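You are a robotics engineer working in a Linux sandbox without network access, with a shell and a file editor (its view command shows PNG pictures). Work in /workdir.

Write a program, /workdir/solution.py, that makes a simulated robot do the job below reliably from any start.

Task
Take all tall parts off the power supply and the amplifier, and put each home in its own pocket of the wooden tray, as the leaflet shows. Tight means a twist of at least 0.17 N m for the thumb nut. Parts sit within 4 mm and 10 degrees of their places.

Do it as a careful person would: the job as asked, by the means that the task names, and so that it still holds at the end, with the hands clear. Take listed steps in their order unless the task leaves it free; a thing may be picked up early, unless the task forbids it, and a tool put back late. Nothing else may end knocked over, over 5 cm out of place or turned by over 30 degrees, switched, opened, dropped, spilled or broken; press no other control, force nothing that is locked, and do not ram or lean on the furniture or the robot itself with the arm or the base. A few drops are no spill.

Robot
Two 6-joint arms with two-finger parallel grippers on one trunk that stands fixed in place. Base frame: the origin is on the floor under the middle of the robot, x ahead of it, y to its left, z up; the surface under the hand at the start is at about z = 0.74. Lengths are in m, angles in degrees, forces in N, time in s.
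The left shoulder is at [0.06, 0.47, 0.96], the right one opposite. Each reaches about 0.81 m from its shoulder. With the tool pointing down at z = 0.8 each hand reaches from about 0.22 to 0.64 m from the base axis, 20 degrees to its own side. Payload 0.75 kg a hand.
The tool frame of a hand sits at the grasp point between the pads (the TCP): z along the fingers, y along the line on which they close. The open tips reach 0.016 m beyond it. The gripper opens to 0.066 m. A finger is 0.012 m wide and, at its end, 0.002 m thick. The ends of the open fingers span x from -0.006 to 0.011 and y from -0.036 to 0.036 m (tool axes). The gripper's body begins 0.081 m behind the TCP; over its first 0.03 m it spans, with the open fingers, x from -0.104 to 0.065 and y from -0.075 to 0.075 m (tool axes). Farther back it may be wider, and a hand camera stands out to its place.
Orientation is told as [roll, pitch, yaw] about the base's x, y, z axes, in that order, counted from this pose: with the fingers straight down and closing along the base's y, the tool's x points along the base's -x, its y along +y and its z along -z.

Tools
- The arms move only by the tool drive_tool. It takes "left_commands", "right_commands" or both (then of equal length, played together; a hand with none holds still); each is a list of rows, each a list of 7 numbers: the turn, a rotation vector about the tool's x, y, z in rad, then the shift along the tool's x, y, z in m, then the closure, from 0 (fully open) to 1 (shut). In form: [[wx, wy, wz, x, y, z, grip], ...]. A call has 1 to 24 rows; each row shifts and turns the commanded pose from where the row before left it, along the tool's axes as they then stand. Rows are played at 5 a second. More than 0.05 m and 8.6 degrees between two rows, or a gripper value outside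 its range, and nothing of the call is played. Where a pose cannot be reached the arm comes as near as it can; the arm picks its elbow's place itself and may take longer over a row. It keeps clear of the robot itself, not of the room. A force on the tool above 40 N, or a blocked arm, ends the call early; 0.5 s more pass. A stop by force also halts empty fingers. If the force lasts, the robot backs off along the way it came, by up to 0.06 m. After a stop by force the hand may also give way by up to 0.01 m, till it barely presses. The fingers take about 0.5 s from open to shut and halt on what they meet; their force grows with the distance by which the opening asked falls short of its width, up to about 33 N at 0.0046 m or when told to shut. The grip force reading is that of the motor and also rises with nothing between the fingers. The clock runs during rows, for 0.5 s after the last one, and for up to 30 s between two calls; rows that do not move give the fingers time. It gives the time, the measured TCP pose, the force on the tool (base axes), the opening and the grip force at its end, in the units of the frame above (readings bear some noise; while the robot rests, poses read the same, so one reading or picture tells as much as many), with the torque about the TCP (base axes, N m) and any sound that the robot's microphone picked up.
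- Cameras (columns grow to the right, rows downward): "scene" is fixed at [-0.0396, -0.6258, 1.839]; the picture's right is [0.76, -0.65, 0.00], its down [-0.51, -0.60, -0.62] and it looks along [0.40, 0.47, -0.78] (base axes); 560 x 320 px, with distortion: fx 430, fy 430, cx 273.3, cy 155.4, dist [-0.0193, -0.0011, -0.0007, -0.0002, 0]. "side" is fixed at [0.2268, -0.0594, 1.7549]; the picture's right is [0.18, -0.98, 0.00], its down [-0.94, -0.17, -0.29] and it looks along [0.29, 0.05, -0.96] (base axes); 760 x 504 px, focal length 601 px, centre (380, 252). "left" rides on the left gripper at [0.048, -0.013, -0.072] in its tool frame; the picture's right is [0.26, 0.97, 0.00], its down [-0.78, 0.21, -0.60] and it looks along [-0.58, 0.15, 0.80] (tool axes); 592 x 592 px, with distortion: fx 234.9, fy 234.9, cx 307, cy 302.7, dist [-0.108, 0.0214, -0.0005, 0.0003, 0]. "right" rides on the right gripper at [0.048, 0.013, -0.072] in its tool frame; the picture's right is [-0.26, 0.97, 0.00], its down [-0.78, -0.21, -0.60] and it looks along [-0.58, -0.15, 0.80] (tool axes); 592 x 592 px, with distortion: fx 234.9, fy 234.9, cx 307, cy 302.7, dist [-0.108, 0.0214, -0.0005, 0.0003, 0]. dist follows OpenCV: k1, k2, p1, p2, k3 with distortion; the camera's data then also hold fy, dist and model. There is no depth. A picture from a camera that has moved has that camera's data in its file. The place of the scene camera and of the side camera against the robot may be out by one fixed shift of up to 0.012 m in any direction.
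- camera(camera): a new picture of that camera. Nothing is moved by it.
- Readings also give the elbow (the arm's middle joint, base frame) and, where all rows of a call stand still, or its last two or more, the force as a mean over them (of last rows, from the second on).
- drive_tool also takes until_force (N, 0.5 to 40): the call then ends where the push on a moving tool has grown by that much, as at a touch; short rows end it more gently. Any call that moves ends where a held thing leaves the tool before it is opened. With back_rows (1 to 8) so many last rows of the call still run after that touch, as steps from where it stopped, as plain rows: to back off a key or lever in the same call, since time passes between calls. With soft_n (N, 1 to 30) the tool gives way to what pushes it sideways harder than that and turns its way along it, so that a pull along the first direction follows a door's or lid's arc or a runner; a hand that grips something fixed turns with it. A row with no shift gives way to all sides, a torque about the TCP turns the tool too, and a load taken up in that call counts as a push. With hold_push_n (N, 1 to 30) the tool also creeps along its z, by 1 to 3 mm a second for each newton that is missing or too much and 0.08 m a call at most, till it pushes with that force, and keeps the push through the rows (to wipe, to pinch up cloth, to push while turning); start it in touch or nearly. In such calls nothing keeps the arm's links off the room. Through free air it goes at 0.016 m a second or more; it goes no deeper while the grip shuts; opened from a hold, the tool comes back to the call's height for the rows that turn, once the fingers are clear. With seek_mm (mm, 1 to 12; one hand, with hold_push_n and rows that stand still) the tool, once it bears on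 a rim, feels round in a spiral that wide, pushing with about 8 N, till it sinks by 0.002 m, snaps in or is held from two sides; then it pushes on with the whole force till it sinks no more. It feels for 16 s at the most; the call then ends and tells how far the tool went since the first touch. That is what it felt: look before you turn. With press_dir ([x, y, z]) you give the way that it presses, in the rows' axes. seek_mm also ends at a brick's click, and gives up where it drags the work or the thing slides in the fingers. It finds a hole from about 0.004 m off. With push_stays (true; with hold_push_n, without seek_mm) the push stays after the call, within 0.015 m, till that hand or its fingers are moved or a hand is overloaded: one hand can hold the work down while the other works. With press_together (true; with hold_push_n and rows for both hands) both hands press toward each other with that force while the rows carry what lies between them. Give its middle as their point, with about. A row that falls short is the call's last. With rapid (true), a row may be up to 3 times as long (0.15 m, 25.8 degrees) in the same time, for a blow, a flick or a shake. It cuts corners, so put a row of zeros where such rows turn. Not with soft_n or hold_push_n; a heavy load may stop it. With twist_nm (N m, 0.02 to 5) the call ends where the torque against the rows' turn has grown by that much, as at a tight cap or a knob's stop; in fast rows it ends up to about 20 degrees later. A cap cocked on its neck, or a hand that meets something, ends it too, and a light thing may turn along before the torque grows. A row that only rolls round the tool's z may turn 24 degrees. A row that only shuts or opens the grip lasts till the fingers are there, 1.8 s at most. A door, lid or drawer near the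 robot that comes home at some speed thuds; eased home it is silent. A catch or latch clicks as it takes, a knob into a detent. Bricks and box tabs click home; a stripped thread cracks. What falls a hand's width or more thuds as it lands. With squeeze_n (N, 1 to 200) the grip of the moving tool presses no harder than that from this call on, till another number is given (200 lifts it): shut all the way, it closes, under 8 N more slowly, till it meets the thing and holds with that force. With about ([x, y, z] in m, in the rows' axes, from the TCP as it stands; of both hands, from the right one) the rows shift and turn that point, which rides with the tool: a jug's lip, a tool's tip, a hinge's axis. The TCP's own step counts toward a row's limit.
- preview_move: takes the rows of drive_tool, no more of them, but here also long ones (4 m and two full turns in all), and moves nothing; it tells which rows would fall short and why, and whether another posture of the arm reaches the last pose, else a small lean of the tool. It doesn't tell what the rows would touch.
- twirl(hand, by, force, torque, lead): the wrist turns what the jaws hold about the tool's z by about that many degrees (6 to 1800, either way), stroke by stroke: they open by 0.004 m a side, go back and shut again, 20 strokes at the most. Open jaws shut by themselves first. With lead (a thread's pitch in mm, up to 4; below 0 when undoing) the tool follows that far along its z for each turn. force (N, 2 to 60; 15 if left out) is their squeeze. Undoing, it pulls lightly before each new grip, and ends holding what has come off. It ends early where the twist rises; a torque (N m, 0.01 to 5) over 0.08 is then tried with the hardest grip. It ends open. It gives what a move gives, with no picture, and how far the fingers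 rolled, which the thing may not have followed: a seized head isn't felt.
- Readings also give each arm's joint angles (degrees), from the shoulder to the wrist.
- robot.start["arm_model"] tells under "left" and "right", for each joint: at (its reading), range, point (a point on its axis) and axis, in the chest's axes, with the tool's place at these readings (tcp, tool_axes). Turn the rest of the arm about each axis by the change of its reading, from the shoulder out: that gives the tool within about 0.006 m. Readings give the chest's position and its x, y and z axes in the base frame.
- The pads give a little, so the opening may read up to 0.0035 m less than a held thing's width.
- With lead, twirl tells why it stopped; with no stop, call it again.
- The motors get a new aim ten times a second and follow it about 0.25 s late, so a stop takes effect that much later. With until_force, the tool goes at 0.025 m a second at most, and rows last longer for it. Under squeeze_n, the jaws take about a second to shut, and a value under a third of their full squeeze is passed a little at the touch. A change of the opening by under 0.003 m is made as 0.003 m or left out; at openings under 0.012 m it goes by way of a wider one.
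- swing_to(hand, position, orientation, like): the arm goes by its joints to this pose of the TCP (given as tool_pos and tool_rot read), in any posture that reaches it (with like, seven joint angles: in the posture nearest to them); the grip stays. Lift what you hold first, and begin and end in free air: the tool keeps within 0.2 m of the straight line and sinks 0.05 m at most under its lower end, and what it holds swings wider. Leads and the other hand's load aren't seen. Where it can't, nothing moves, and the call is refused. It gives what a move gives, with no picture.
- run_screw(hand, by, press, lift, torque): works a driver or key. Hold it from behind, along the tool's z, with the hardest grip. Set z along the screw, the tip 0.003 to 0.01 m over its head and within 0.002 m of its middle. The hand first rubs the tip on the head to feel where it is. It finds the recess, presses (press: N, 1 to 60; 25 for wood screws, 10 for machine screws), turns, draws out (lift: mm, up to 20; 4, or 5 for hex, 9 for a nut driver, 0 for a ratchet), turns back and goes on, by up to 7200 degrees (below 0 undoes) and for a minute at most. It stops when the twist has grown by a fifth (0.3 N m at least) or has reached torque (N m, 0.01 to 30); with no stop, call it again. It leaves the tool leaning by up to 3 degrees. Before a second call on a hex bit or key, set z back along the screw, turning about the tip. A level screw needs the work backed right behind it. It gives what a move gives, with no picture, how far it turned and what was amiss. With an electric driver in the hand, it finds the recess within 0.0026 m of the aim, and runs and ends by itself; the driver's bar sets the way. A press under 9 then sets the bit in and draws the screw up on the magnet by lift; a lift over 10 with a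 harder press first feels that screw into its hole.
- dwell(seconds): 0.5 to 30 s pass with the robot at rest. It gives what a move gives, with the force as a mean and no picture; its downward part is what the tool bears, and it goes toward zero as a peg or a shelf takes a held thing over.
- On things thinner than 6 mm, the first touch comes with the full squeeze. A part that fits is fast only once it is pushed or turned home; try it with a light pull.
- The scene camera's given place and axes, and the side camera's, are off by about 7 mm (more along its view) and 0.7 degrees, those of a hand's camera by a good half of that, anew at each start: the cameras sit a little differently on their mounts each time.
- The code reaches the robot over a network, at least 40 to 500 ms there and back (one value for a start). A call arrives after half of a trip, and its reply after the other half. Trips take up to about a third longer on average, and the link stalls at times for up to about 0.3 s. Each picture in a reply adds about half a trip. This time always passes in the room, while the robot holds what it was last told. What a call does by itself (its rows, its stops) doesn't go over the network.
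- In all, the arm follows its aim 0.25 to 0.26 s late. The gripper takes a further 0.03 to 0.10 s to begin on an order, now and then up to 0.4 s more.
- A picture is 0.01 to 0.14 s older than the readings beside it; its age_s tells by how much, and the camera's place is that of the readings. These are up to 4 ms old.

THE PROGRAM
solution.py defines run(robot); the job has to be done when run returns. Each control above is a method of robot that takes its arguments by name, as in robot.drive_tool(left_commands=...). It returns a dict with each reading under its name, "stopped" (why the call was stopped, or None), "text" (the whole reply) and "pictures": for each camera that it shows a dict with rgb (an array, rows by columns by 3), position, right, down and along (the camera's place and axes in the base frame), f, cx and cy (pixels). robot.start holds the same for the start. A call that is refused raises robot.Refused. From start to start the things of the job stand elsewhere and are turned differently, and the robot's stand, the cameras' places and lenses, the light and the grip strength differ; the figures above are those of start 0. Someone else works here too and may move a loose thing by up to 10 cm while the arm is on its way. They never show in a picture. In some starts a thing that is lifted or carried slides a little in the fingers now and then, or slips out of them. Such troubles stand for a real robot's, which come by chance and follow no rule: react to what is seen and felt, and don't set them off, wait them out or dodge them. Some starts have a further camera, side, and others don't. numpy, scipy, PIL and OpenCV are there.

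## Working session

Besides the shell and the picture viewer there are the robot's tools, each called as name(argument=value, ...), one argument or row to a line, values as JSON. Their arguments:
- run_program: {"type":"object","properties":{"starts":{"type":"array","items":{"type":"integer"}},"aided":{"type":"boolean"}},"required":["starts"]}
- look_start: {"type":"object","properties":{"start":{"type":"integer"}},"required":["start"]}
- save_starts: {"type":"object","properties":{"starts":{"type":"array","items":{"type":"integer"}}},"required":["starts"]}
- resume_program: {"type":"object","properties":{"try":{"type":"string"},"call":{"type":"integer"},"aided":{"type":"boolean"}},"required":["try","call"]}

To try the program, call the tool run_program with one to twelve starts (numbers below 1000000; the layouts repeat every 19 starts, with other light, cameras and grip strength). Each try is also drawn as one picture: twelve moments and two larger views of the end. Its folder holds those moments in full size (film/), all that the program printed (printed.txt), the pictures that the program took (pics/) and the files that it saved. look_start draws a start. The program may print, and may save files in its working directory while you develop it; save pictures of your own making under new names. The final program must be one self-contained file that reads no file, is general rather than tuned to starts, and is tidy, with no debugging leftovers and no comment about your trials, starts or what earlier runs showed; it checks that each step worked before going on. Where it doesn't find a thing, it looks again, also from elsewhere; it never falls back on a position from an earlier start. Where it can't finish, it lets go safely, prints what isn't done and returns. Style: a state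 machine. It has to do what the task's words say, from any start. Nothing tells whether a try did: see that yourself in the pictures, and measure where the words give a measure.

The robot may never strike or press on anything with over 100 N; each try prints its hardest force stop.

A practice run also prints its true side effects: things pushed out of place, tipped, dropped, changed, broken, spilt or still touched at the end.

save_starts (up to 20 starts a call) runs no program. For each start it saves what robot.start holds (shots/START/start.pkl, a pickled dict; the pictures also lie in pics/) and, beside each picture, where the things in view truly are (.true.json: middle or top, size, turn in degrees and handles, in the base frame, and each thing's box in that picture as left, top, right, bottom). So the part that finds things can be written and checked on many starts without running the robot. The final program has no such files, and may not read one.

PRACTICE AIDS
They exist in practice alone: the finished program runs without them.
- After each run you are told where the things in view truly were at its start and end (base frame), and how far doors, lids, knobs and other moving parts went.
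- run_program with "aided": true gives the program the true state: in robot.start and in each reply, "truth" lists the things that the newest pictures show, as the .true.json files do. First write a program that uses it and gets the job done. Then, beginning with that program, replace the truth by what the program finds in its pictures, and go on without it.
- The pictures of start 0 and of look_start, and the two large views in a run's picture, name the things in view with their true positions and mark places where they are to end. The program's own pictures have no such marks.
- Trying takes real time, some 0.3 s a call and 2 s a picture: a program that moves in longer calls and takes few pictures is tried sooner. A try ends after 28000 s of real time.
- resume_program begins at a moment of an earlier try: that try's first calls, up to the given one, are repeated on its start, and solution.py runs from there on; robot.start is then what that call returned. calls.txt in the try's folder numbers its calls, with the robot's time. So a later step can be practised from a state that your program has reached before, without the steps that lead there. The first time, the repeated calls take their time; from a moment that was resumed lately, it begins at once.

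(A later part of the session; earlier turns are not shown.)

```bash
cd /workdir; ls; wc -l src/*.py; cat build.py; cat dev.py
```

```text
__pycache__
armfit.py
ba_arm.py
ba_board.py
ba_finger.py
ba_tray.py
board.pkl
build.py
cal0.pkl
cal0.py
cal1.pkl
dev.py
fit0.pkl
fit0.py
fric.py
geo.py
lib.py
pics
runs
shots
solution.py
src
start0
t.py
tray.pkl
v
  208 src/a_geometry.py
  200 src/b_models.py
  347 src/c_vision.py
  755 total
import glob,sys
def text(): return ''.join(open(f).read() for f in sorted(glob.glob('/workdir/src/*.py')))
if __name__=='__main__':
    s=text(); open('/workdir/lib.py','w').write(s)
    if len(sys.argv)>1:
        if sys.argv[1]!='final': s+='\n\n'+open(sys.argv[1]).read()
        open('/workdir/solution.py','w').write(s)
"""dev helpers: logging proxy for the robot"""
import pickle, numpy as np, time
class Logged:
    def __init__(s, robot):
        s._r=robot; s.start=robot.start; s.Refused=robot.Refused; s._f=open('log.pkl','wb'); s.tag=''
        pickle.dump(('start',{},robot.start,''),s._f); s._f.flush()
    def __getattr__(s,name):
        f=getattr(s._r,name)
        def g(**kw):
            try: r=f(**kw)
            except s.Refused as e:
                pickle.dump((name,kw,{'refused':str(e)},s.tag),s._f); s._f.flush(); raise
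            pickle.dump((name,kw,r,s.tag),s._f); s._f.flush(); return r
        return g
def load(path):
    out=[]
    with open(path+'/log.pkl','rb') as f:
        while True:
            try: out.append(pickle.load(f))
            except EOFError: break
    return out
```

```bash
cd /workdir; cat src/a_geometry.py src/b_models.py
```

```text
"""Strips the power supply and the amplifier and sorts their tall parts into the tray.

The arms' readings are some millimetres and degrees off, so the program first calibrates
each arm against what its camera sees (fingers, tray, boards) and then works in that
corrected frame.  Every part is carried by a planned grasp, directly or by way of a
put-down that both hands reach, and is looked at before and after each step.
Lengths are in metres unless a table says millimetres; poses are 4 x 4 matrices.
"""
import itertools
import math
from dataclasses import dataclass, field

import cv2
import numpy as np
from scipy.spatial import ConvexHull
from scipy.spatial.transform import Rotation

MM = 0.001
DEG = math.pi / 180
UP = np.array([0.0, 0.0, 1.0])


# ---------------------------------------------------------------- geometry

def rot_x(a):
    c, s = math.cos(a), math.sin(a)
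    return np.array([[1, 0, 0], [0, c, -s], [0, s, c]])


def rot_y(a):
    c, s = math.cos(a), math.sin(a)
    return np.array([[c, 0, s], [0, 1, 0], [-s, 0, c]])


def rot_z(a):
    c, s = math.cos(a), math.sin(a)
    return np.array([[c, -s, 0], [s, c, 0], [0, 0, 1]])


def rot_of(vector):
    return cv2.Rodrigues(np.asarray(vector, float))[0]


def rotvec_of(R):
    return Rotation.from_matrix(R).as_rotvec()


def pose(R=None, p=(0, 0, 0)):
    T = np.eye(4)
    if R is not None:
        T[:3, :3] = R
    T[:3, 3] = p
    return T


def flat_pose(x, y, z, yaw):
    return pose(rot_z(yaw), (x, y, z))


def inv(T):
    return pose(T[:3, :3].T, -T[:3, :3].T @ T[:3, 3])


def apply(T, points):
    return points @ T[:3, :3].T + T[:3, 3]


def shifted(T, by):
    return pose(T[:3, :3], T[:3, 3] + by)


def raised(T, height):
    return shifted(T, UP * height)


def step_of(twist):
    """The small pose given by three shifts and a rotation vector."""
    return pose(rot_of(twist[3:]), twist[:3])


def twist_of(T):
    return np.r_[T[:3, 3], rotvec_of(T[:3, :3])]


def between(A, B, share):
    turn = rotvec_of(B[:3, :3] @ A[:3, :3].T)
    return pose(rot_of(turn * share) @ A[:3, :3], A[:3, 3] + (B[:3, 3] - A[:3, 3]) * share)


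def gap_between(A, B):
    """Distance and angle between two poses."""
    cosine = (np.sum(A[:3, :3] * B[:3, :3]) - 1) / 2
    return np.linalg.norm(A[:3, 3] - B[:3, 3]), math.acos(min(1.0, max(-1.0, cosine)))


def yaw_of(T):
    return math.atan2(T[1, 0], T[0, 0])


def tilt_of(T):
    return math.acos(min(1.0, max(-1.0, T[2, 2])))


def wrapped(angle, period=2 * math.pi):
    return (angle + period / 2) % period - period / 2


def unit(v):
    return v / (np.linalg.norm(v, axis=-1, keepdims=True) + 1e-12)


FINGERS_DOWN = np.diag([-1.0, 1.0, -1.0])


def tool_rotation(yaw, lean):
    """Fingers down, their tips leaning toward the heading yaw; they close level."""
    return rot_z(yaw) @ rot_y(-lean) @ FINGERS_DOWN


class Convex:
    """A convex body, for hiding edges and for keeping clear of things."""

    def __init__(self, points):
        hull = ConvexHull(points)
        self.corners = np.asarray(points, float)[hull.vertices]
        planes = hull.equations[np.unique(hull.equations.round(5), axis=0, return_index=True)[1]]
        self.normals, self.offsets = planes[:, :3], planes[:, 3]

    def distance(self, points):
        """A lower bound of each point's distance; below zero inside."""
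        return (points @ self.normals.T + self.offsets).max(-1)

    def hides(self, eye, points, margin):
        """Which points have this body, grown by the margin, between them and the eye."""
        at_eye = self.normals @ eye + self.offsets - margin
        rate = (points - eye) @ self.normals.T
        rate[np.abs(rate) < 1e-12] = 1e-12
        crossing = -at_eye / rate
        enter = np.where(rate < 0, crossing, 0).max(1)
        leave = np.where(rate > 0, crossing, 1).min(1)
        return enter < leave


# ---------------------------------------------------------------- arm kinematics

HANDS = ("left", "right")
SIDE = {"left": 1, "right": -1}
OTHER = {"left": "right", "right": "left"}
UPPER_ARM = np.array([0.05955, 0.0, 0.3])
FOREARM = 0.3
HAND_LENGTH = 0.1998
FULL_GAP = 0.066


def arm_frames(q):
    """Elbow, wrist and the rotations of forearm, wrist and tool, seen from the shoulder."""
    upper = rot_z(q[0]) @ rot_y(q[1])
    fore = upper @ rot_y(q[2])
    rolled = fore @ rot_z(q[3])
    elbow = upper @ UPPER_ARM
    return elbow, elbow + fore[:, 2] * FOREARM, fore, rolled, rolled @ rot_y(q[4]) @ rot_z(q[5])


def forward(q):
    _, wrist, _, _, R = arm_frames(q)
    return pose(R, wrist + R[:, 2] * HAND_LENGTH)


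def wrist_of(T):
    return T[:3, 3] - T[:3, 2] * HAND_LENGTH


def backward(T):
    """Joint angles (waist, shoulder, elbow, roll, pitch, spin) with the elbow up."""
    w = wrist_of(T)
    upper, crook = np.linalg.norm(UPPER_ARM), math.atan2(UPPER_ARM[0], UPPER_ARM[2])
    cosine = (w @ w - upper ** 2 - FOREARM ** 2) / (2 * upper * FOREARM)
    bend = math.acos(min(0.998, max(-1.0, cosine)))
    slope = math.atan2(math.hypot(w[0], w[1]), w[2])
    slope -= math.atan2(FOREARM * math.sin(bend), upper + FOREARM * math.cos(bend))
    waist = math.atan2(w[1], w[0])
    M = (rot_z(waist) @ rot_y(slope + bend)).T @ T[:3, :3]
    return np.array([waist, slope - crook, bend + crook, math.atan2(M[1, 2], M[0, 2]),
                     math.acos(min(1.0, M[2, 2])), math.atan2(M[2, 1], -M[2, 0])])


def gravity_torques(q):
    """About what the arm's own weight puts on each joint, in N m."""
    elbow, wrist, fore, rolled, R = arm_frames(q)
    hand = 0.8 * (R[:, 2] * 0.09 - R[:, 0] * 0.015)
    beyond_elbow = hand + 1.15 * (wrist - elbow)
    beyond_shoulder = beyond_elbow + 2.06 * elbow

    def about(moment, axis):
        return 9.81 * (moment[0] * axis[1] - moment[1] * axis[0])

    return np.array([0, about(beyond_shoulder, fore[:, 1]), about(beyond_elbow, fore[:, 1]),
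                     about(hand, fore[:, 2]), about(hand, rolled[:, 1]), 0])


def camera_mount(hand):
    """Where the hand's camera is meant to sit in the tool frame."""
    s = SIDE[hand]
    along = unit(np.array([-0.576, 0.153 * s, 0.803]))
    right = unit(np.array([along[1], -along[0], 0]))
    return pose(np.c_[right, np.cross(along, right), along], (0.048, -0.013 * s, -0.072))


# ---------------------------------------------------------------- shapes of things

@dataclass
class Edges:
    """Sample points on edges.  sense is +1 where the side that 'out' points to is the
    lighter one, -1 where it is the darker one and 0 where that isn't known."""
    at: np.ndarray
    along: np.ndarray
    out: np.ndarray
    sense: np.ndarray

    def __len__(self):
        return len(self.at)

    def __getitem__(self, which):
        return Edges(self.at[which], self.along[which], self.out[which], self.sense[which])


def joined(edges):
    return Edges(*(np.concatenate([getattr(e, name) for e in edges])
                   for name in ("at", "along", "out", "sense")))


def line_edge(a, b, out, sense, step):
    """Ends and step in millimetres, as in all the shapes below."""
    a, b = np.array(a, float), np.array(b, float)
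    n = max(1, round(np.linalg.norm(b - a) / step))
    share = (np.arange(n)[:, None] + 0.5) / n
    return Edges((a + (b - a) * share) * MM, np.tile(unit(b - a), (n, 1)),
                 np.tile(unit(np.array(out, float)), (n, 1)), np.full(n, sense))


def rectangle_edge(x, y, width, depth, z, sense, step):
    corners = [(x + a * width / 2, y + b * depth / 2, z) for a, b in ((1, -1), (1, 1), (-1, 1), (-1, -1))]
    outs = ((1, 0, 0), (0, 1, 0), (-1, 0, 0), (0, -1, 0))
    return joined([line_edge(corners[i], corners[(i + 1) % 4], outs[i], sense, step) for i in range(4)])


def radials(n):
    angle = (np.arange(n) + 0.5) * 2 * math.pi / n
    return np.c_[np.cos(angle), np.sin(angle), np.zeros(n)]


def circle_edge(x, y, radius, z, sense, step):
    out = radials(max(8, round(2 * math.pi * radius / step)))
    return Edges((out * radius + (x, y, z)) * MM, np.cross(UP, out), out, np.full(len(out), sense))


def box_corners(xs, ys, zs):
    return np.array(list(itertools.product(xs, ys, zs)), float) * MM


class Box:
    def __init__(self, width, depth, low, high, x=0, y=0):
        self.middle = np.array([x, y, (low + high) / 2])
        self.half = np.array([width, depth, high - low]) / 2
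        self.body = Convex(box_corners(*np.c_[self.middle - self.half, self.middle + self.half]))

    def edges(self, eye, step):
        found, axes = [], np.eye(3)
        for k, a, b in itertools.product(range(3), (1, -1), (1, -1)):
            u, v, w = axes[(k + 1) % 3] * a, axes[(k + 2) % 3] * b, axes[k] * self.half
            middle = self.middle + (u + v) * self.half
            if max((eye / MM - middle) @ u, (eye / MM - middle) @ v) > 0:
                found.append(line_edge(middle - w, middle + w, u + v, 0, step))
        return found


class Cylinder:
    def __init__(self, radius, low, high, x=0, y=0):
        self.radius, self.low, self.high, self.axis = radius, low, high, np.array([x, y, 0])
        ring = radials(16) * radius + self.axis
        self.body = Convex(np.r_[ring + UP * low, ring + UP * high] * MM)

    def edges(self, eye, step):
        found = []
        for z, face in ((self.low, -1), (self.high, 1)):
            rim = circle_edge(*self.axis[:2], self.radius, z, 0, step)
            found.append(rim[(((eye - rim.at) * rim.out).sum(1) > 0) | ((eye[2] / MM - z) * face > 0)])
        x, y, _ = eye / MM - self.axis
        if math.hypot(x, y) > self.radius:
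            for s in (1, -1):
                out = rot_z(math.atan2(y, x) + s * math.acos(self.radius / math.hypot(x, y)))[:, 0]
                foot = self.axis + out * self.radius
                found.append(line_edge(foot + UP * self.low, foot + UP * self.high, out, 0, step))
        return found


class Ring:
    """A torus lying flat."""

    def __init__(self, outer, height):
        self.tube, self.radius = height / 2, outer - height / 2
        self.body = Convex(np.concatenate([
            radials(16) * (self.radius + self.tube * math.cos(a)) + UP * self.tube * (1 + math.sin(a))
            for a in np.array([-90, -45, 0, 45, 90]) * DEG]) * MM)

    def edges(self, eye, step):
        radial = radials(round(2 * math.pi * (self.radius + self.tube) / step))
        core = radial * self.radius + UP * self.tube
        to_eye = eye / MM - core
        a, b = (to_eye * radial).sum(1), to_eye[:, 2]
        spread = np.arccos(np.minimum(1, self.tube / np.hypot(a, b)))
        angle = np.arctan2(b, a) - spread * np.sign(eye[2] / MM - self.tube)
        out = radial * np.cos(angle)[:, None] + UP * np.sin(angle)[:, None]
        at = core + out * self.tube
        return [Edges(at * MM, unit(np.cross(out, eye / MM - at)), out, np.zeros(len(at), int))]


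EDGE_STEP = 2.0


class Shape:
    """A rigid thing: solids, and marks that are seen on them from above."""

    def __init__(self, solids=(), marks=()):
        self.solids = solids
        self.marks = [joined(marks)] if marks else []
        self.bodies = [solid.body for solid in solids]

    def edges(self, eye):
        found = [m[eye[2] > m.at[:, 2]] for m in self.marks]
        for solid in self.solids:
            own = joined(solid.edges(eye, EDGE_STEP))
            for body in self.bodies:
                if body is not solid.body:
                    own = own[~body.hides(eye, own.at, -0.2 * MM)]
            found.append(own)
        return joined(found)


def finger_shape(gap):
    """The outline of both fingers in the tool frame."""
    lines = (((8.09, 2.74, 14), (13.93, 15.08, -15), (1, 1, 0)),
             ((-2.97, 0.23, 12), (-25.19, 6.4, -48), (-1, -1, 0)),
             ((6, -0.07, 15.1), (-1.5, -0.07, 15.1), (0, -1, 1)))
    half = np.array([0, gap / MM / 2, 0])
    edges = joined([line_edge((a + half) * flip, (b + half) * flip, out * flip, 1, 2.0)
                    for a, b, out in lines for flip in np.array([(1, 1, 1), (1, -1, 1)])])
    shape = Shape()
    shape.edges = lambda eye: edges
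    return shape


# A finger in slices from its tip back: z, the span in x, the span in y beyond the half gap.
FINGER_SLICES = ((15.6, (-2, 8), (0, 2.4)), (-15, (-13, 14), (3, 15.1)), (-40, (-22.5, 21), (5.5, 26)),
                 (-52, (-26, 27.5), (6.5, 26)), (-81, (-25, 22), (7, 26)))
FINGER_BODIES = {s: [Convex(np.concatenate([box_corners(xs, np.array(ys) * s, [z]) for z, xs, ys in pair]))
                     for pair in (FINGER_SLICES[:3], FINGER_SLICES[2:])] for s in (1, -1)}
FINGER_TIP = np.array([3, 0, 15.6]) * MM

TABLE_Z = 0.74
TRAY_SIZE = (440, 160, 12)
TRAY_Z = TABLE_Z + TRAY_SIZE[2] * MM
POCKET_DEPTH = 4 * MM
BOARD_Z = TABLE_Z + 6.6 * MM

# Pockets in the tray's frame (x along it from the copper end, y away from the labels).
POCKETS = {
    "transformer": [(-186, 35.5, 44, 37)],
    "choke": [(-132, 35.6, 33, 27), (-84, 35.6, 33, 27)],
    "wide coil": [(-186, -26.3, 49.2, 49.2)],
    "narrow coil": [(-132, -26.2, 37.3, 37.3), (-84, -26.2, 37.3, 37.3)],
    "cover": [(-20, 43.8, 57, 51)],
    "nut": [(-20, -6.1, 18, 18), (-20, -43, 18, 18)],
    "brace": [(39, 8, 21, 123)],
    "long block": [(80, 8, 21, 59), (118, 8, 21, 59)],
    "fat capacitor": [(158, 44, 25, 25), (158, 3, 25, 25)],
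    "short block": [(158, -40, 19, 23)],
    "slim capacitor": [(196, 30, 16, 16), (196, -14, 16, 16)],
}
ALL_POCKETS = [pocket for pockets in POCKETS.values() for pocket in pockets]

# The flat chips of each board, which serve as landmarks.
CHIPS = {
    "supply": [(6.7, 75.2, 25.7, 26.4), (-21.5, 75.4, 13.3, 6.9), (53.7, 39.5, 10.1, 5.2), (8.5, 7.7, 13.6, 6.5),
               (35.5, -30.6, 13.5, 4.4), (61.7, -50.2, 12.1, 4.7), (-26.7, -68.1, 16.3, 6.0),
               (17.8, -67.3, 18.7, 18.7), (15.5, -88.7, 13.7, 5.8)],
    "amplifier": [(-27.0, 61.1, 16.3, 8.1), (30.3, 66.0, 15.3, 6.9), (-26.5, 37.8, 22.1, 22.5), (7.2, 44.1, 17.3, 6.9),
                  (43.4, 12.5, 15.5, 7.0), (-26.8, -5.8, 8.9, 5.6), (14.4, -6.7, 10.0, 5.3),
                  (-27.1, -40.2, 12.6, 4.5), (-9.6, -78.4, 24.2, 24.1)],
}
BOARD_SIZE = (163, 203)
BOARD_OF = {"left": "supply", "right": "amplifier"}


def board_shape(name):
    chips = [rectangle_edge(*chip, 1.2, 1, 2.5) for chip in CHIPS[name]]
    pads = [circle_edge(70.3 * a, 90 * b, 3.4, 0, -1, 2) for a in (1, -1) for b in (1, -1)]
    return Shape(marks=chips + pads)


LANDMARKS = {
    "tray": Shape(marks=[rectangle_edge(*pocket, 0, 1, 4.5) for pocket in ALL_POCKETS]),
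    "supply": board_shape("supply"),
    "amplifier": board_shape("amplifier"),
}
LANDMARK_Z = {"tray": TRAY_Z, "supply": BOARD_Z, "amplifier": BOARD_Z}
```

```bash
cd /workdir; cat src/c_vision.py; cat geo.py
```

```text
# ---------------------------------------------------------------- fitting shapes to pictures

class View:
    """A picture with its lens; 'pose' is the camera's place in the world."""

    def __init__(self, picture):
        self.rgb = picture["rgb"]
        self.focal = np.array([picture["f"], picture.get("fy", picture["f"])])
        self.centre = np.array([picture["cx"], picture["cy"]])
        self.dist = np.asarray(picture.get("dist", np.zeros(5)), float)
        axes = np.array([picture["right"], picture["down"], picture["along"]]).T
        self.pose = pose(Rotation.from_matrix(axes).as_matrix(), picture["position"])
        self.size = np.array(self.rgb.shape[1::-1])
        self.image = self.rgb.astype(np.float32)
        self.fingers = []
        self._slopes = {}

    def pixels(self, points):
        """Pixels of points that are given in the camera's frame."""
        depth = np.maximum(points[..., 2], 1e-3)
        x, y = np.clip(points[..., 0] / depth, -3, 3), np.clip(points[..., 1] / depth, -3, 3)
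        k1, k2, p1, p2 = self.dist[:4]
        r2 = x * x + y * y
        k = 1 + r2 * (k1 + k2 * r2)
        return np.stack([x * k + 2 * p1 * x * y + p2 * (r2 + 2 * x * x),
                         y * k + 2 * p2 * x * y + p1 * (r2 + 2 * y * y)], -1) * self.focal + self.centre

    def project(self, points):
        return self.pixels(apply(inv(self.pose), points))

    def inside(self, pixels, border=4):
        return ((pixels > border) & (pixels < self.size - 1 - border)).all(-1)

    def sample(self, pixels):
        pixels = pixels.astype(np.float32)
        return cv2.remap(self.image, pixels[..., 0], pixels[..., 1], cv2.INTER_LINEAR,
                         borderMode=cv2.BORDER_REPLICATE)

    def slopes(self, blur):
        """Gradients of the log colours, as [row, column, channel, x or y]."""
        if blur not in self._slopes:
            soft = cv2.GaussianBlur(np.log(self.image + DARK), (0, 0), blur)
            self._slopes[blur] = np.stack([cv2.Sobel(soft, -1, 1, 0), cv2.Sobel(soft, -1, 0, 1)], -1) * blur / 3.2
        return self._slopes[blur]

    def visible(self, shape, T, bodies):
        """The edges of a shape at pose T that neither the fingers nor these bodies hide."""
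        edges = shape.edges(apply(inv(T), self.pose[:3, 3]))
        in_camera = apply(inv(self.pose) @ T, edges.at)
        edges = edges[(in_camera[:, 2] > 0.02) & self.inside(self.pixels(in_camera))]
        for body, place, margin in list(self.fingers) + list(bodies):
            back = inv(place)
            edges = edges[~body.hides(apply(back, self.pose[:3, 3]), apply(back @ T, edges.at), margin)]
        return edges

    def traces(self, edges, T):
        """Pixels of the edges at pose T, and their normals in the picture."""
        M = inv(self.pose) @ T
        at = self.pixels(apply(M, edges.at))
        along = unit(self.pixels(apply(M, edges.at + edges.along * 1e-4)) - at)
        normal = np.c_[-along[:, 1], along[:, 0]]
        outward = self.pixels(apply(M, edges.at + edges.out * 1e-4)) - at
        return at, normal * np.where((outward * normal).sum(1) < 0, -1, 1)[:, None]

    def rates(self, edges, T, normal):
        """Pixels that each edge moves along its normal per twist of the shape in its own frame."""
        M = inv(self.pose) @ T
        points = apply(M, edges.at)
        at = self.pixels(points)
        slope = np.stack([((self.pixels(points + d * 1e-5) - at) * normal).sum(1) for d in np.eye(3)], 1) / 1e-5
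        slope = slope @ M[:3, :3]
        return np.c_[slope, np.cross(edges.at, slope)]

    def nearest_edges(self, at, normal, sense, reach):
        """Offset along each normal to the likeliest edge, and that edge's contrast."""
        s = np.arange(-reach - 1.5, reach + 1.6, 0.5)
        line = at[:, None] + normal[:, None] * s[None, :, None]
        along = np.c_[normal[:, 1], -normal[:, 0]][:, None]
        colours = sum(self.sample(line + along * k) for k in (-1.2, 0, 1.2)) / 3
        change = colours[:, 2:] - colours[:, :-2]
        strength = np.where(sense[:, None] == 0, np.sqrt((change ** 2).mean(2)), change.mean(2) * sense[:, None])
        contrast = strength / (colours[:, 1:-1].mean(2) + DARK)
        before, here, after = strength[:, :-2], strength[:, 1:-1], strength[:, 2:]
        contrast, s = contrast[:, 1:-1], s[2:-2]
        merit = np.where((here >= before) & (here > after) & (contrast > FAINT),
                         contrast / (contrast + 0.1 + 1e-3 * (contrast < 0)) * np.exp(-(s / reach) ** 2), 0)
        row, best = np.arange(len(at)), merit.argmax(1)
        a, b, c = before[row, best], here[row, best], after[row, best]
        offset = s[best] + 0.25 * np.clip((a - c) / np.minimum(a - 2 * b + c, -1e-6), -1, 1)
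        return offset, np.where(merit[row, best] > 0, contrast[row, best], 0)


DARK = 12.0
FAINT = 0.02
EDGE_NOISE = 0.9


@dataclass
class Fit:
    pose: np.ndarray
    support: float
    count: int
    information: np.ndarray


def spread_of(shift, turn):
    """Columns: how far a pose may be out, as twists in its own frame."""
    return np.diag(np.r_[np.broadcast_to(shift, 3), np.broadcast_to(turn, 3)])


def refine(sights, shape, guess, spread, start=None, reaches=(4, 3, 2, 2)):
    """Draws a shape onto the edges of the (view, hiding bodies) pairs in sights."""
    z = np.zeros(spread.shape[1]) if start is None else start.copy()
    information, support, count = np.zeros((6, 6)), 0.0, 0
    for reach in reaches:
        T = guess @ step_of(spread @ z)
        found = []
        for view, bodies in sights:
            edges = view.visible(shape, T, bodies)
            if len(edges):
                at, normal = view.traces(edges, T)
                found.append((view.rates(edges, T, normal), *view.nearest_edges(at, normal, edges.sense, reach)))
        if not found:
            break
        rates, offset, contrast = (np.concatenate(x) for x in zip(*found))
        J, trust, move = rates @ spread, contrast / (contrast + 0.04), np.zeros(len(z))
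        for width in (0.6, 0.4, 0.3, 0.25):
            weight = trust / (1 + ((offset - J @ move) / (reach * width)) ** 2) ** 2 / EDGE_NOISE ** 2
            move = np.linalg.solve(J.T @ (J * weight[:, None]) + np.eye(len(z)), J.T @ (weight * offset) - z)
        z += move
        information = rates.T @ (rates * weight[:, None])
        support, count = np.mean(trust * np.exp(-((offset - J @ move) / 0.8) ** 2)), len(offset)
    return Fit(guess @ step_of(spread @ z), float(support), count, information)


def edge_scores(view, edges, normal, poses, blur):
    """How well the edges lie on the picture's gradients, for each of many poses."""
    M = (inv(view.pose) @ poses).astype(np.float32)
    at = view.pixels(edges.at.astype(np.float32) @ M[:, :3, :3].transpose(0, 2, 1) + M[:, None, :3, 3])
    cell = np.clip(at + 0.5, 0, view.size - 1).astype(np.int32)
    slopes = view.slopes(blur)[cell[..., 1], cell[..., 0]]
    across = slopes[..., 0] * normal[..., 0, None] + slopes[..., 1] * normal[..., 1, None]
    strength = np.where(edges.sense == 0, np.sqrt((across ** 2).mean(-1)), across.mean(-1) * edges.sense)
    total = np.sqrt((slopes ** 2).sum(-1).mean(-1))
    return (strength * np.abs(strength) / (total * (total + 0.12) + 1e-9) * view.inside(at)).mean(1)


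def search(sights, shape, guess, spread, tries=4):
    """The best fit within about three spreads of the guess."""
    view, bodies = sights[0]
    edges = view.visible(shape, guess, bodies)
    if len(edges) < 12:
        return Fit(guess, 0.0, 0, np.zeros((6, 6)))
    edges = edges[::math.ceil(len(edges) / 130)]
    _, normal = view.traces(edges, guess)
    _, sizes, ways = np.linalg.svd(view.rates(edges, guess, normal) @ spread / math.sqrt(len(edges)), False)
    pitch = 1.5
    while np.prod(2 * np.floor(2.8 * sizes / pitch) + 1) > 20000:
        pitch *= 1.15
    grid = np.stack(np.meshgrid(*(np.arange(-n, n + 1) * pitch / max(size, 1e-9)
                                  for size, n in zip(sizes, np.floor(2.8 * sizes / pitch)))), -1)
    grid = grid.reshape(-1, len(sizes))
    grid = grid[np.linalg.norm(grid, axis=1) < 3.2]
    twists = grid @ ways @ spread.T
    steps = np.tile(np.eye(4), (len(grid), 1, 1))
    steps[:, :3, :3], steps[:, :3, 3] = Rotation.from_rotvec(twists[:, 3:]).as_matrix(), twists[:, :3]
    blur = max(1.0, round(pitch * 1.5) / 2)
    scores = np.concatenate([edge_scores(view, edges, normal, guess @ steps[i:i + 1000], blur)
                             for i in range(0, len(grid), 1000)])
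    scores -= 0.002 * (grid ** 2).sum(1)
    reaches = [r for r in (14, 9, 6, 4) if r < 2.7 * pitch] + [3, 2, 2]
    fits = []
    while len(fits) < tries and scores.max() > -1:
        best = grid[scores.argmax()]
        scores[np.linalg.norm((grid - best) * sizes, axis=1) < 1.8 * pitch] = -2
        fits.append(refine(sights, shape, guess, spread, best @ ways, reaches))
    return max(fits, key=lambda fit: fit.support * min(1, fit.count / (0.8 * max(f.count for f in fits) + 1)))


def overhead(view, middle, size, pitch):
    """The level plane through middle as seen from above: x to the right, y downward."""
    xs, ys = ((np.arange(round(extent / pitch)) + 0.5) * pitch - extent / 2 for extent in size)
    points = np.stack(np.broadcast_arrays(xs[None, :], ys[:, None], 0.0), -1) + middle
    return view.sample(view.project(points)), points


def plan_drawing(name, yaw, pitch):
    """A rough coloured plan of the tray or a board, lying on the bench, with a weight for each cell."""
    width, depth = TRAY_SIZE[:2] if name == "tray" else BOARD_SIZE
    if name == "tray":
        patches = [((0, 0, width, depth), (190, 145, 95)), ((-138, -69, 160, 18), (190, 75, 40)),
                   ((2, -69, 112, 18), (55, 85, 120)), ((140, -69, 156, 18), (200, 200, 195))]
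        patches += [(pocket, (60, 56, 52)) for pocket in ALL_POCKETS]
    else:
        patches = [((0, 0, width, depth), (140, 135, 125)),
                   ((0, 0, width - 11, depth - 11), (135, 95, 40) if name == "supply" else (30, 105, 50))]
        patches += [(chip, (50, 48, 48)) for chip in CHIPS[name]]
    outline = (0, 0, width + 30, depth + 30)
    half = np.ceil(np.abs(rot_z(yaw)[:2, :2]) @ outline[2:] * MM / 2 / pitch).astype(int)
    xs, ys = (np.arange(-n, n + 1) * pitch / MM for n in half)
    local = np.stack(np.broadcast_arrays(xs[None, :], ys[:, None]), -1) @ rot_z(yaw)[:2, :2]

    def covered(patch):
        return np.clip(0.5 + (np.array(patch[2:]) / 2 - np.abs(local - patch[:2])) * MM / pitch, 0, 1).prod(-1)

    drawing = np.full(local.shape[:2] + (3,), 112.0)
    for patch, colour in patches:
        drawing += (np.array(colour) - drawing) * covered(patch)[..., None]
    return drawing.astype(np.float32), covered(outline).astype(np.float32)


def opponent_colours(image):
    """Lightness and two hue channels that a colour cast only shifts."""
    r, g, b = np.log(image + DARK).transpose(2, 0, 1)
    return [(r + g + b) / 6, r - g, (r + g) / 2 - b]


def match_plan(view, name, middle, size, yaws, pitch=4 * MM):
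    """Where on the bench the plan of the tray or a board fits a view best: (score, pose)."""
    image, points = overhead(view, np.array([*middle, LANDMARK_Z[name]]), size, pitch)
    channels, best = opponent_colours(image), (-1.0, None)
    for yaw in yaws:
        drawing, weight = plan_drawing(name, yaw, pitch)
        weight /= weight.sum()
        product = variance = norm = 0
        for seen, drawn in zip(channels, opponent_colours(drawing)):
            drawn = drawn - (drawn * weight).sum()
            product = product + cv2.filter2D(seen, -1, drawn * weight)
            variance = variance + cv2.filter2D(seen ** 2, -1, weight) - cv2.filter2D(seen, -1, weight) ** 2
            norm += (drawn ** 2 * weight).sum()
        score = product / np.sqrt(norm * (np.maximum(variance, 0) + 0.2 * norm))
        cell = np.unravel_index(score.argmax(), score.shape)
        if score[cell] > best[0]:
            best = float(score[cell]), pose(rot_z(yaw), points[cell])
    return best


# ---------------------------------------------------------------- calibration

class Calibration:
    """A Kalman filter over the arms' errors and the places of tray and boards.

    Of each arm it holds the joints' offsets, their give under the arm's weight, the
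    shoulder's pose and the camera's pose on the hand; of each landmark x, y and yaw.
    """
    ARM_SPREAD = np.r_[np.array([1.3, 1, 1, 3, 2.5, 3.5]) * DEG, np.array([0.03, 0.15, 0.2, 0.2]) * DEG,
                       [3 * MM] * 3, [0.3 * DEG] * 2, [4.5 * MM] * 3, [0.55 * DEG] * 3]
    USUAL_GIVE = np.array([0, -0.1, -0.4, -0.1]) * DEG
    SLACK = np.diag(np.r_[[0.3 * MM] * 3, [0.1 * DEG] * 3] ** 2)

    def __init__(self, shoulders):
        self.shoulders = shoulders
        n = len(self.ARM_SPREAD)
        self.slots = {hand: np.arange(n) + n * i for i, hand in enumerate(HANDS)}
        self.slots.update({name: np.arange(3) + 2 * n + 3 * i for i, name in enumerate(LANDMARKS)})
        self.x = np.zeros(2 * n + 3 * len(LANDMARKS))
        self.P = np.diag(np.r_[self.ARM_SPREAD, self.ARM_SPREAD, np.ones(3 * len(LANDMARKS))] ** 2)
        self.prior, self.history = None, []

    def set_landmark(self, name, T, shift, turn):
        """Forgets what was known of a landmark's place."""
        slot = self.slots[name]
        self.x[slot] = T[0, 3], T[1, 3], yaw_of(T)
        self.P[slot, :] = self.P[:, slot] = 0
        self.P[slot, slot] = shift ** 2, shift ** 2, turn ** 2
        self.prior, self.history = (self.x.copy(), self.P.copy()), []

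    def loosen(self, name, shift, turn):
        slot = self.slots[name]
        self.P[slot, slot] += shift ** 2, shift ** 2, turn ** 2

    def landmark(self, name, x=None):
        u, v, yaw = (self.x if x is None else x)[self.slots[name]]
        return flat_pose(u, v, LANDMARK_Z[name], yaw)

    def shoulder(self, hand, x=None):
        own = (self.x if x is None else x)[self.slots[hand]]
        return pose(rot_x(own[13]) @ rot_y(own[14]), self.shoulders[hand] + own[10:13])

    def joint_errors(self, hand, q, x=None):
        own = (self.x if x is None else x)[self.slots[hand]]
        return own[:6] + np.r_[0, own[6:10] + self.USUAL_GIVE, 0] * gravity_torques(q)

    def tool(self, hand, q, x=None):
        """The tool's true pose at these joint readings."""
        return self.shoulder(hand, x) @ forward(q + self.joint_errors(hand, q, x))

    def joints(self, hand, T):
        """The joint readings at which the tool truly stands at T."""
        q = backward(inv(self.shoulder(hand)) @ T)
        return q - self.joint_errors(hand, q - self.x[self.slots[hand][:6]])

    def mount(self, hand, x=None):
        return camera_mount(hand) @ step_of((self.x if x is None else x)[self.slots[hand][15:]])

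    def sighting(self, hand, q, name, x):
        """The pose of a landmark, or of the fingers, in the camera's frame."""
        if name == "fingers":
            return inv(self.mount(hand, x))
        return inv(self.tool(hand, q, x) @ self.mount(hand, x)) @ self.landmark(name, x)

    def linearised(self, hand, q, name, x):
        """The sighting, and its rates as twists of the camera."""
        seen = self.sighting(hand, q, name, x)
        rates = np.zeros((6, len(x)))
        for i in np.r_[self.slots[hand], self.slots.get(name, [])].astype(int):
            nudged = x.copy()
            nudged[i] += 1e-6
            D = self.sighting(hand, q, name, nudged) @ inv(seen)
            rates[:, i] = np.r_[D[:3, 3], D[2, 1], D[0, 2], D[1, 0]] / 1e-6
        return seen, rates

    def expect(self, hand, q, name):
        """The expected sighting, and its spread in the landmark's own frame."""
        seen, rates = self.linearised(hand, q, name, self.x)
        carry = adjoint(inv(seen))
        return seen, carry @ np.linalg.cholesky(rates @ self.P @ rates.T + self.SLACK)

    def learn(self, hand, q, name, seen, information):
        carry = adjoint(seen)
        noise = carry @ np.linalg.inv(information + np.eye(6) * 25) @ carry.T
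        entry = hand, q, name, seen, noise + self.SLACK * (0.1 if name == "fingers" else 1)
        self.history.append(entry)
        self.update(entry, self.x.copy())

    def update(self, entry, about):
        hand, q, name, seen, noise = entry
        expected, H = self.linearised(hand, q, name, about)
        gain = self.P @ H.T @ np.linalg.inv(H @ self.P @ H.T + noise)
        self.x = self.x + gain @ (twist_of(seen @ inv(expected)) - H @ (self.x - about))
        keep = np.eye(len(self.x)) - gain @ H
        self.P = keep @ self.P @ keep.T + gain @ noise @ gain.T

    def reconsider(self):
        """Goes over the sightings so far again, linearised about the present estimate."""
        about = self.x.copy()
        self.x, self.P = self.prior[0].copy(), self.prior[1].copy()
        for entry in self.history:
            self.update(entry, about)


def adjoint(T):
    """Carries a twist from T's own frame into the frame that T is given in."""
    R = T[:3, :3]
    return np.block([[R, np.cross(T[:3, 3], R.T).T], [np.zeros((3, 3)), R]])


import numpy as np, cv2
from scipy.spatial.transform import Rotation as Rot
R0=np.diag([-1.,1,-1])
def rot(r): return Rot.from_euler('xyz',r,degrees=True).as_matrix()@R0
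def camR(p): 
    M=np.array([p['right'],p['down'],p['along']]).T
    u,_,v=np.linalg.svd(M); return u@v
def K(p): return np.array([[p['f'],0,p['cx']],[0,p.get('fy',p['f']),p['cy']],[0,0,1]])
def proj(p,X,R=None,t=None):
    R=camR(p) if R is None else R; t=np.array(p['position']) if t is None else t
    c=(np.asarray(X,float)-t)@R
    z=np.maximum(c[...,2],1e-4); x=c[...,0]/z; y=c[...,1]/z
    d=p.get('dist',np.zeros(5)); r2=np.minimum(x*x+y*y,30); k=1+d[0]*r2+d[1]*r2*r2
    xd=x*k+2*d[2]*x*y+d[3]*(r2+2*x*x); yd=y*k+d[2]*(r2+2*y*y)+2*d[3]*x*y
    return np.stack([p['f']*xd+p['cx'],p.get('fy',p['f'])*yd+p['cy']],-1)
def plane_view(p,o,u,v,w,h,res,R=None,t=None,interp=cv2.INTER_CUBIC):
    a,b=np.meshgrid((np.arange(int(w/res))+.5)*res-w/2,(np.arange(int(h/res))+.5)*res-h/2)
    X=np.array(o)+a[...,None]*np.array(u)+b[...,None]*np.array(v)
    q=proj(p,X,R,t).astype(np.float32)
    return cv2.remap(p['rgb'],q[...,0],q[...,1],interp)
def grid(ims,n):
    ims=list(ims)
    while len(ims)%n: ims.append(ims[0]*0)
    return np.vstack([np.hstack(ims[i:i+n]) for i in range(0,len(ims),n)])
def save(name,im): cv2.imwrite('/workdir/v/'+name+'.png',im[:,:,::-1] if im.ndim==3 else im)
def Rz(a): c,s=np.cos(a),np.sin(a); return np.array([[c,-s,0],[s,c,0],[0,0,1]])
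def Ry(a): c,s=np.cos(a),np.sin(a); return np.array([[c,0,s],[0,1,0],[-s,0,c]])
def Rx(a): c,s=np.cos(a),np.sin(a); return np.array([[1,0,0],[0,c,-s],[0,s,c]])
SGN={'left':1,'right':-1}
UP=np.array([0.05955,0,0.3]); FORE=0.3; HAND=0.1998
def joints(h,r):
    q=np.radians(r[h+'_joint angles']); s=-SGN[h]
    return np.array([s*q[0],q[1],q[3],s*q[4],q[5],s*q[6]])
def fk(h,q):
    S=np.array([0.06,0.47*SGN[h],0.96])
    A=Rz(q[0])@Ry(q[1]); E=S+A@UP; B=A@Ry(q[2]); W=E+B[:,2]*FORE
    R=B@Rz(q[3])@Ry(q[4])@Rz(q[5])
    return W+R[:,2]*HAND,R
def ik(h,p,R):
    S=np.array([0.06,0.47*SGN[h],0.96]); w=p-R[:,2]*HAND-S
    az=np.arctan2(w[1],w[0]); r=np.hypot(w[0],w[1]); d=np.linalg.norm(w); U=np.linalg.norm(UP); o=np.arctan2(UP[0],UP[2])
    b=np.arccos(np.clip((d*d-U*U-FORE**2)/(2*U*FORE),-1,1))
    a=np.arctan2(r,w[2])-np.arctan2(FORE*np.sin(b),U+FORE*np.cos(b))
    q1=a-o; q2=b+o
    M=(Rz(az)@Ry(q1+q2)).T@R
    return np.array([az,q1,q2,np.arctan2(M[1,2],M[0,2]),np.arccos(M[2,2]),np.arctan2(M[2,1],-M[2,0])])
```

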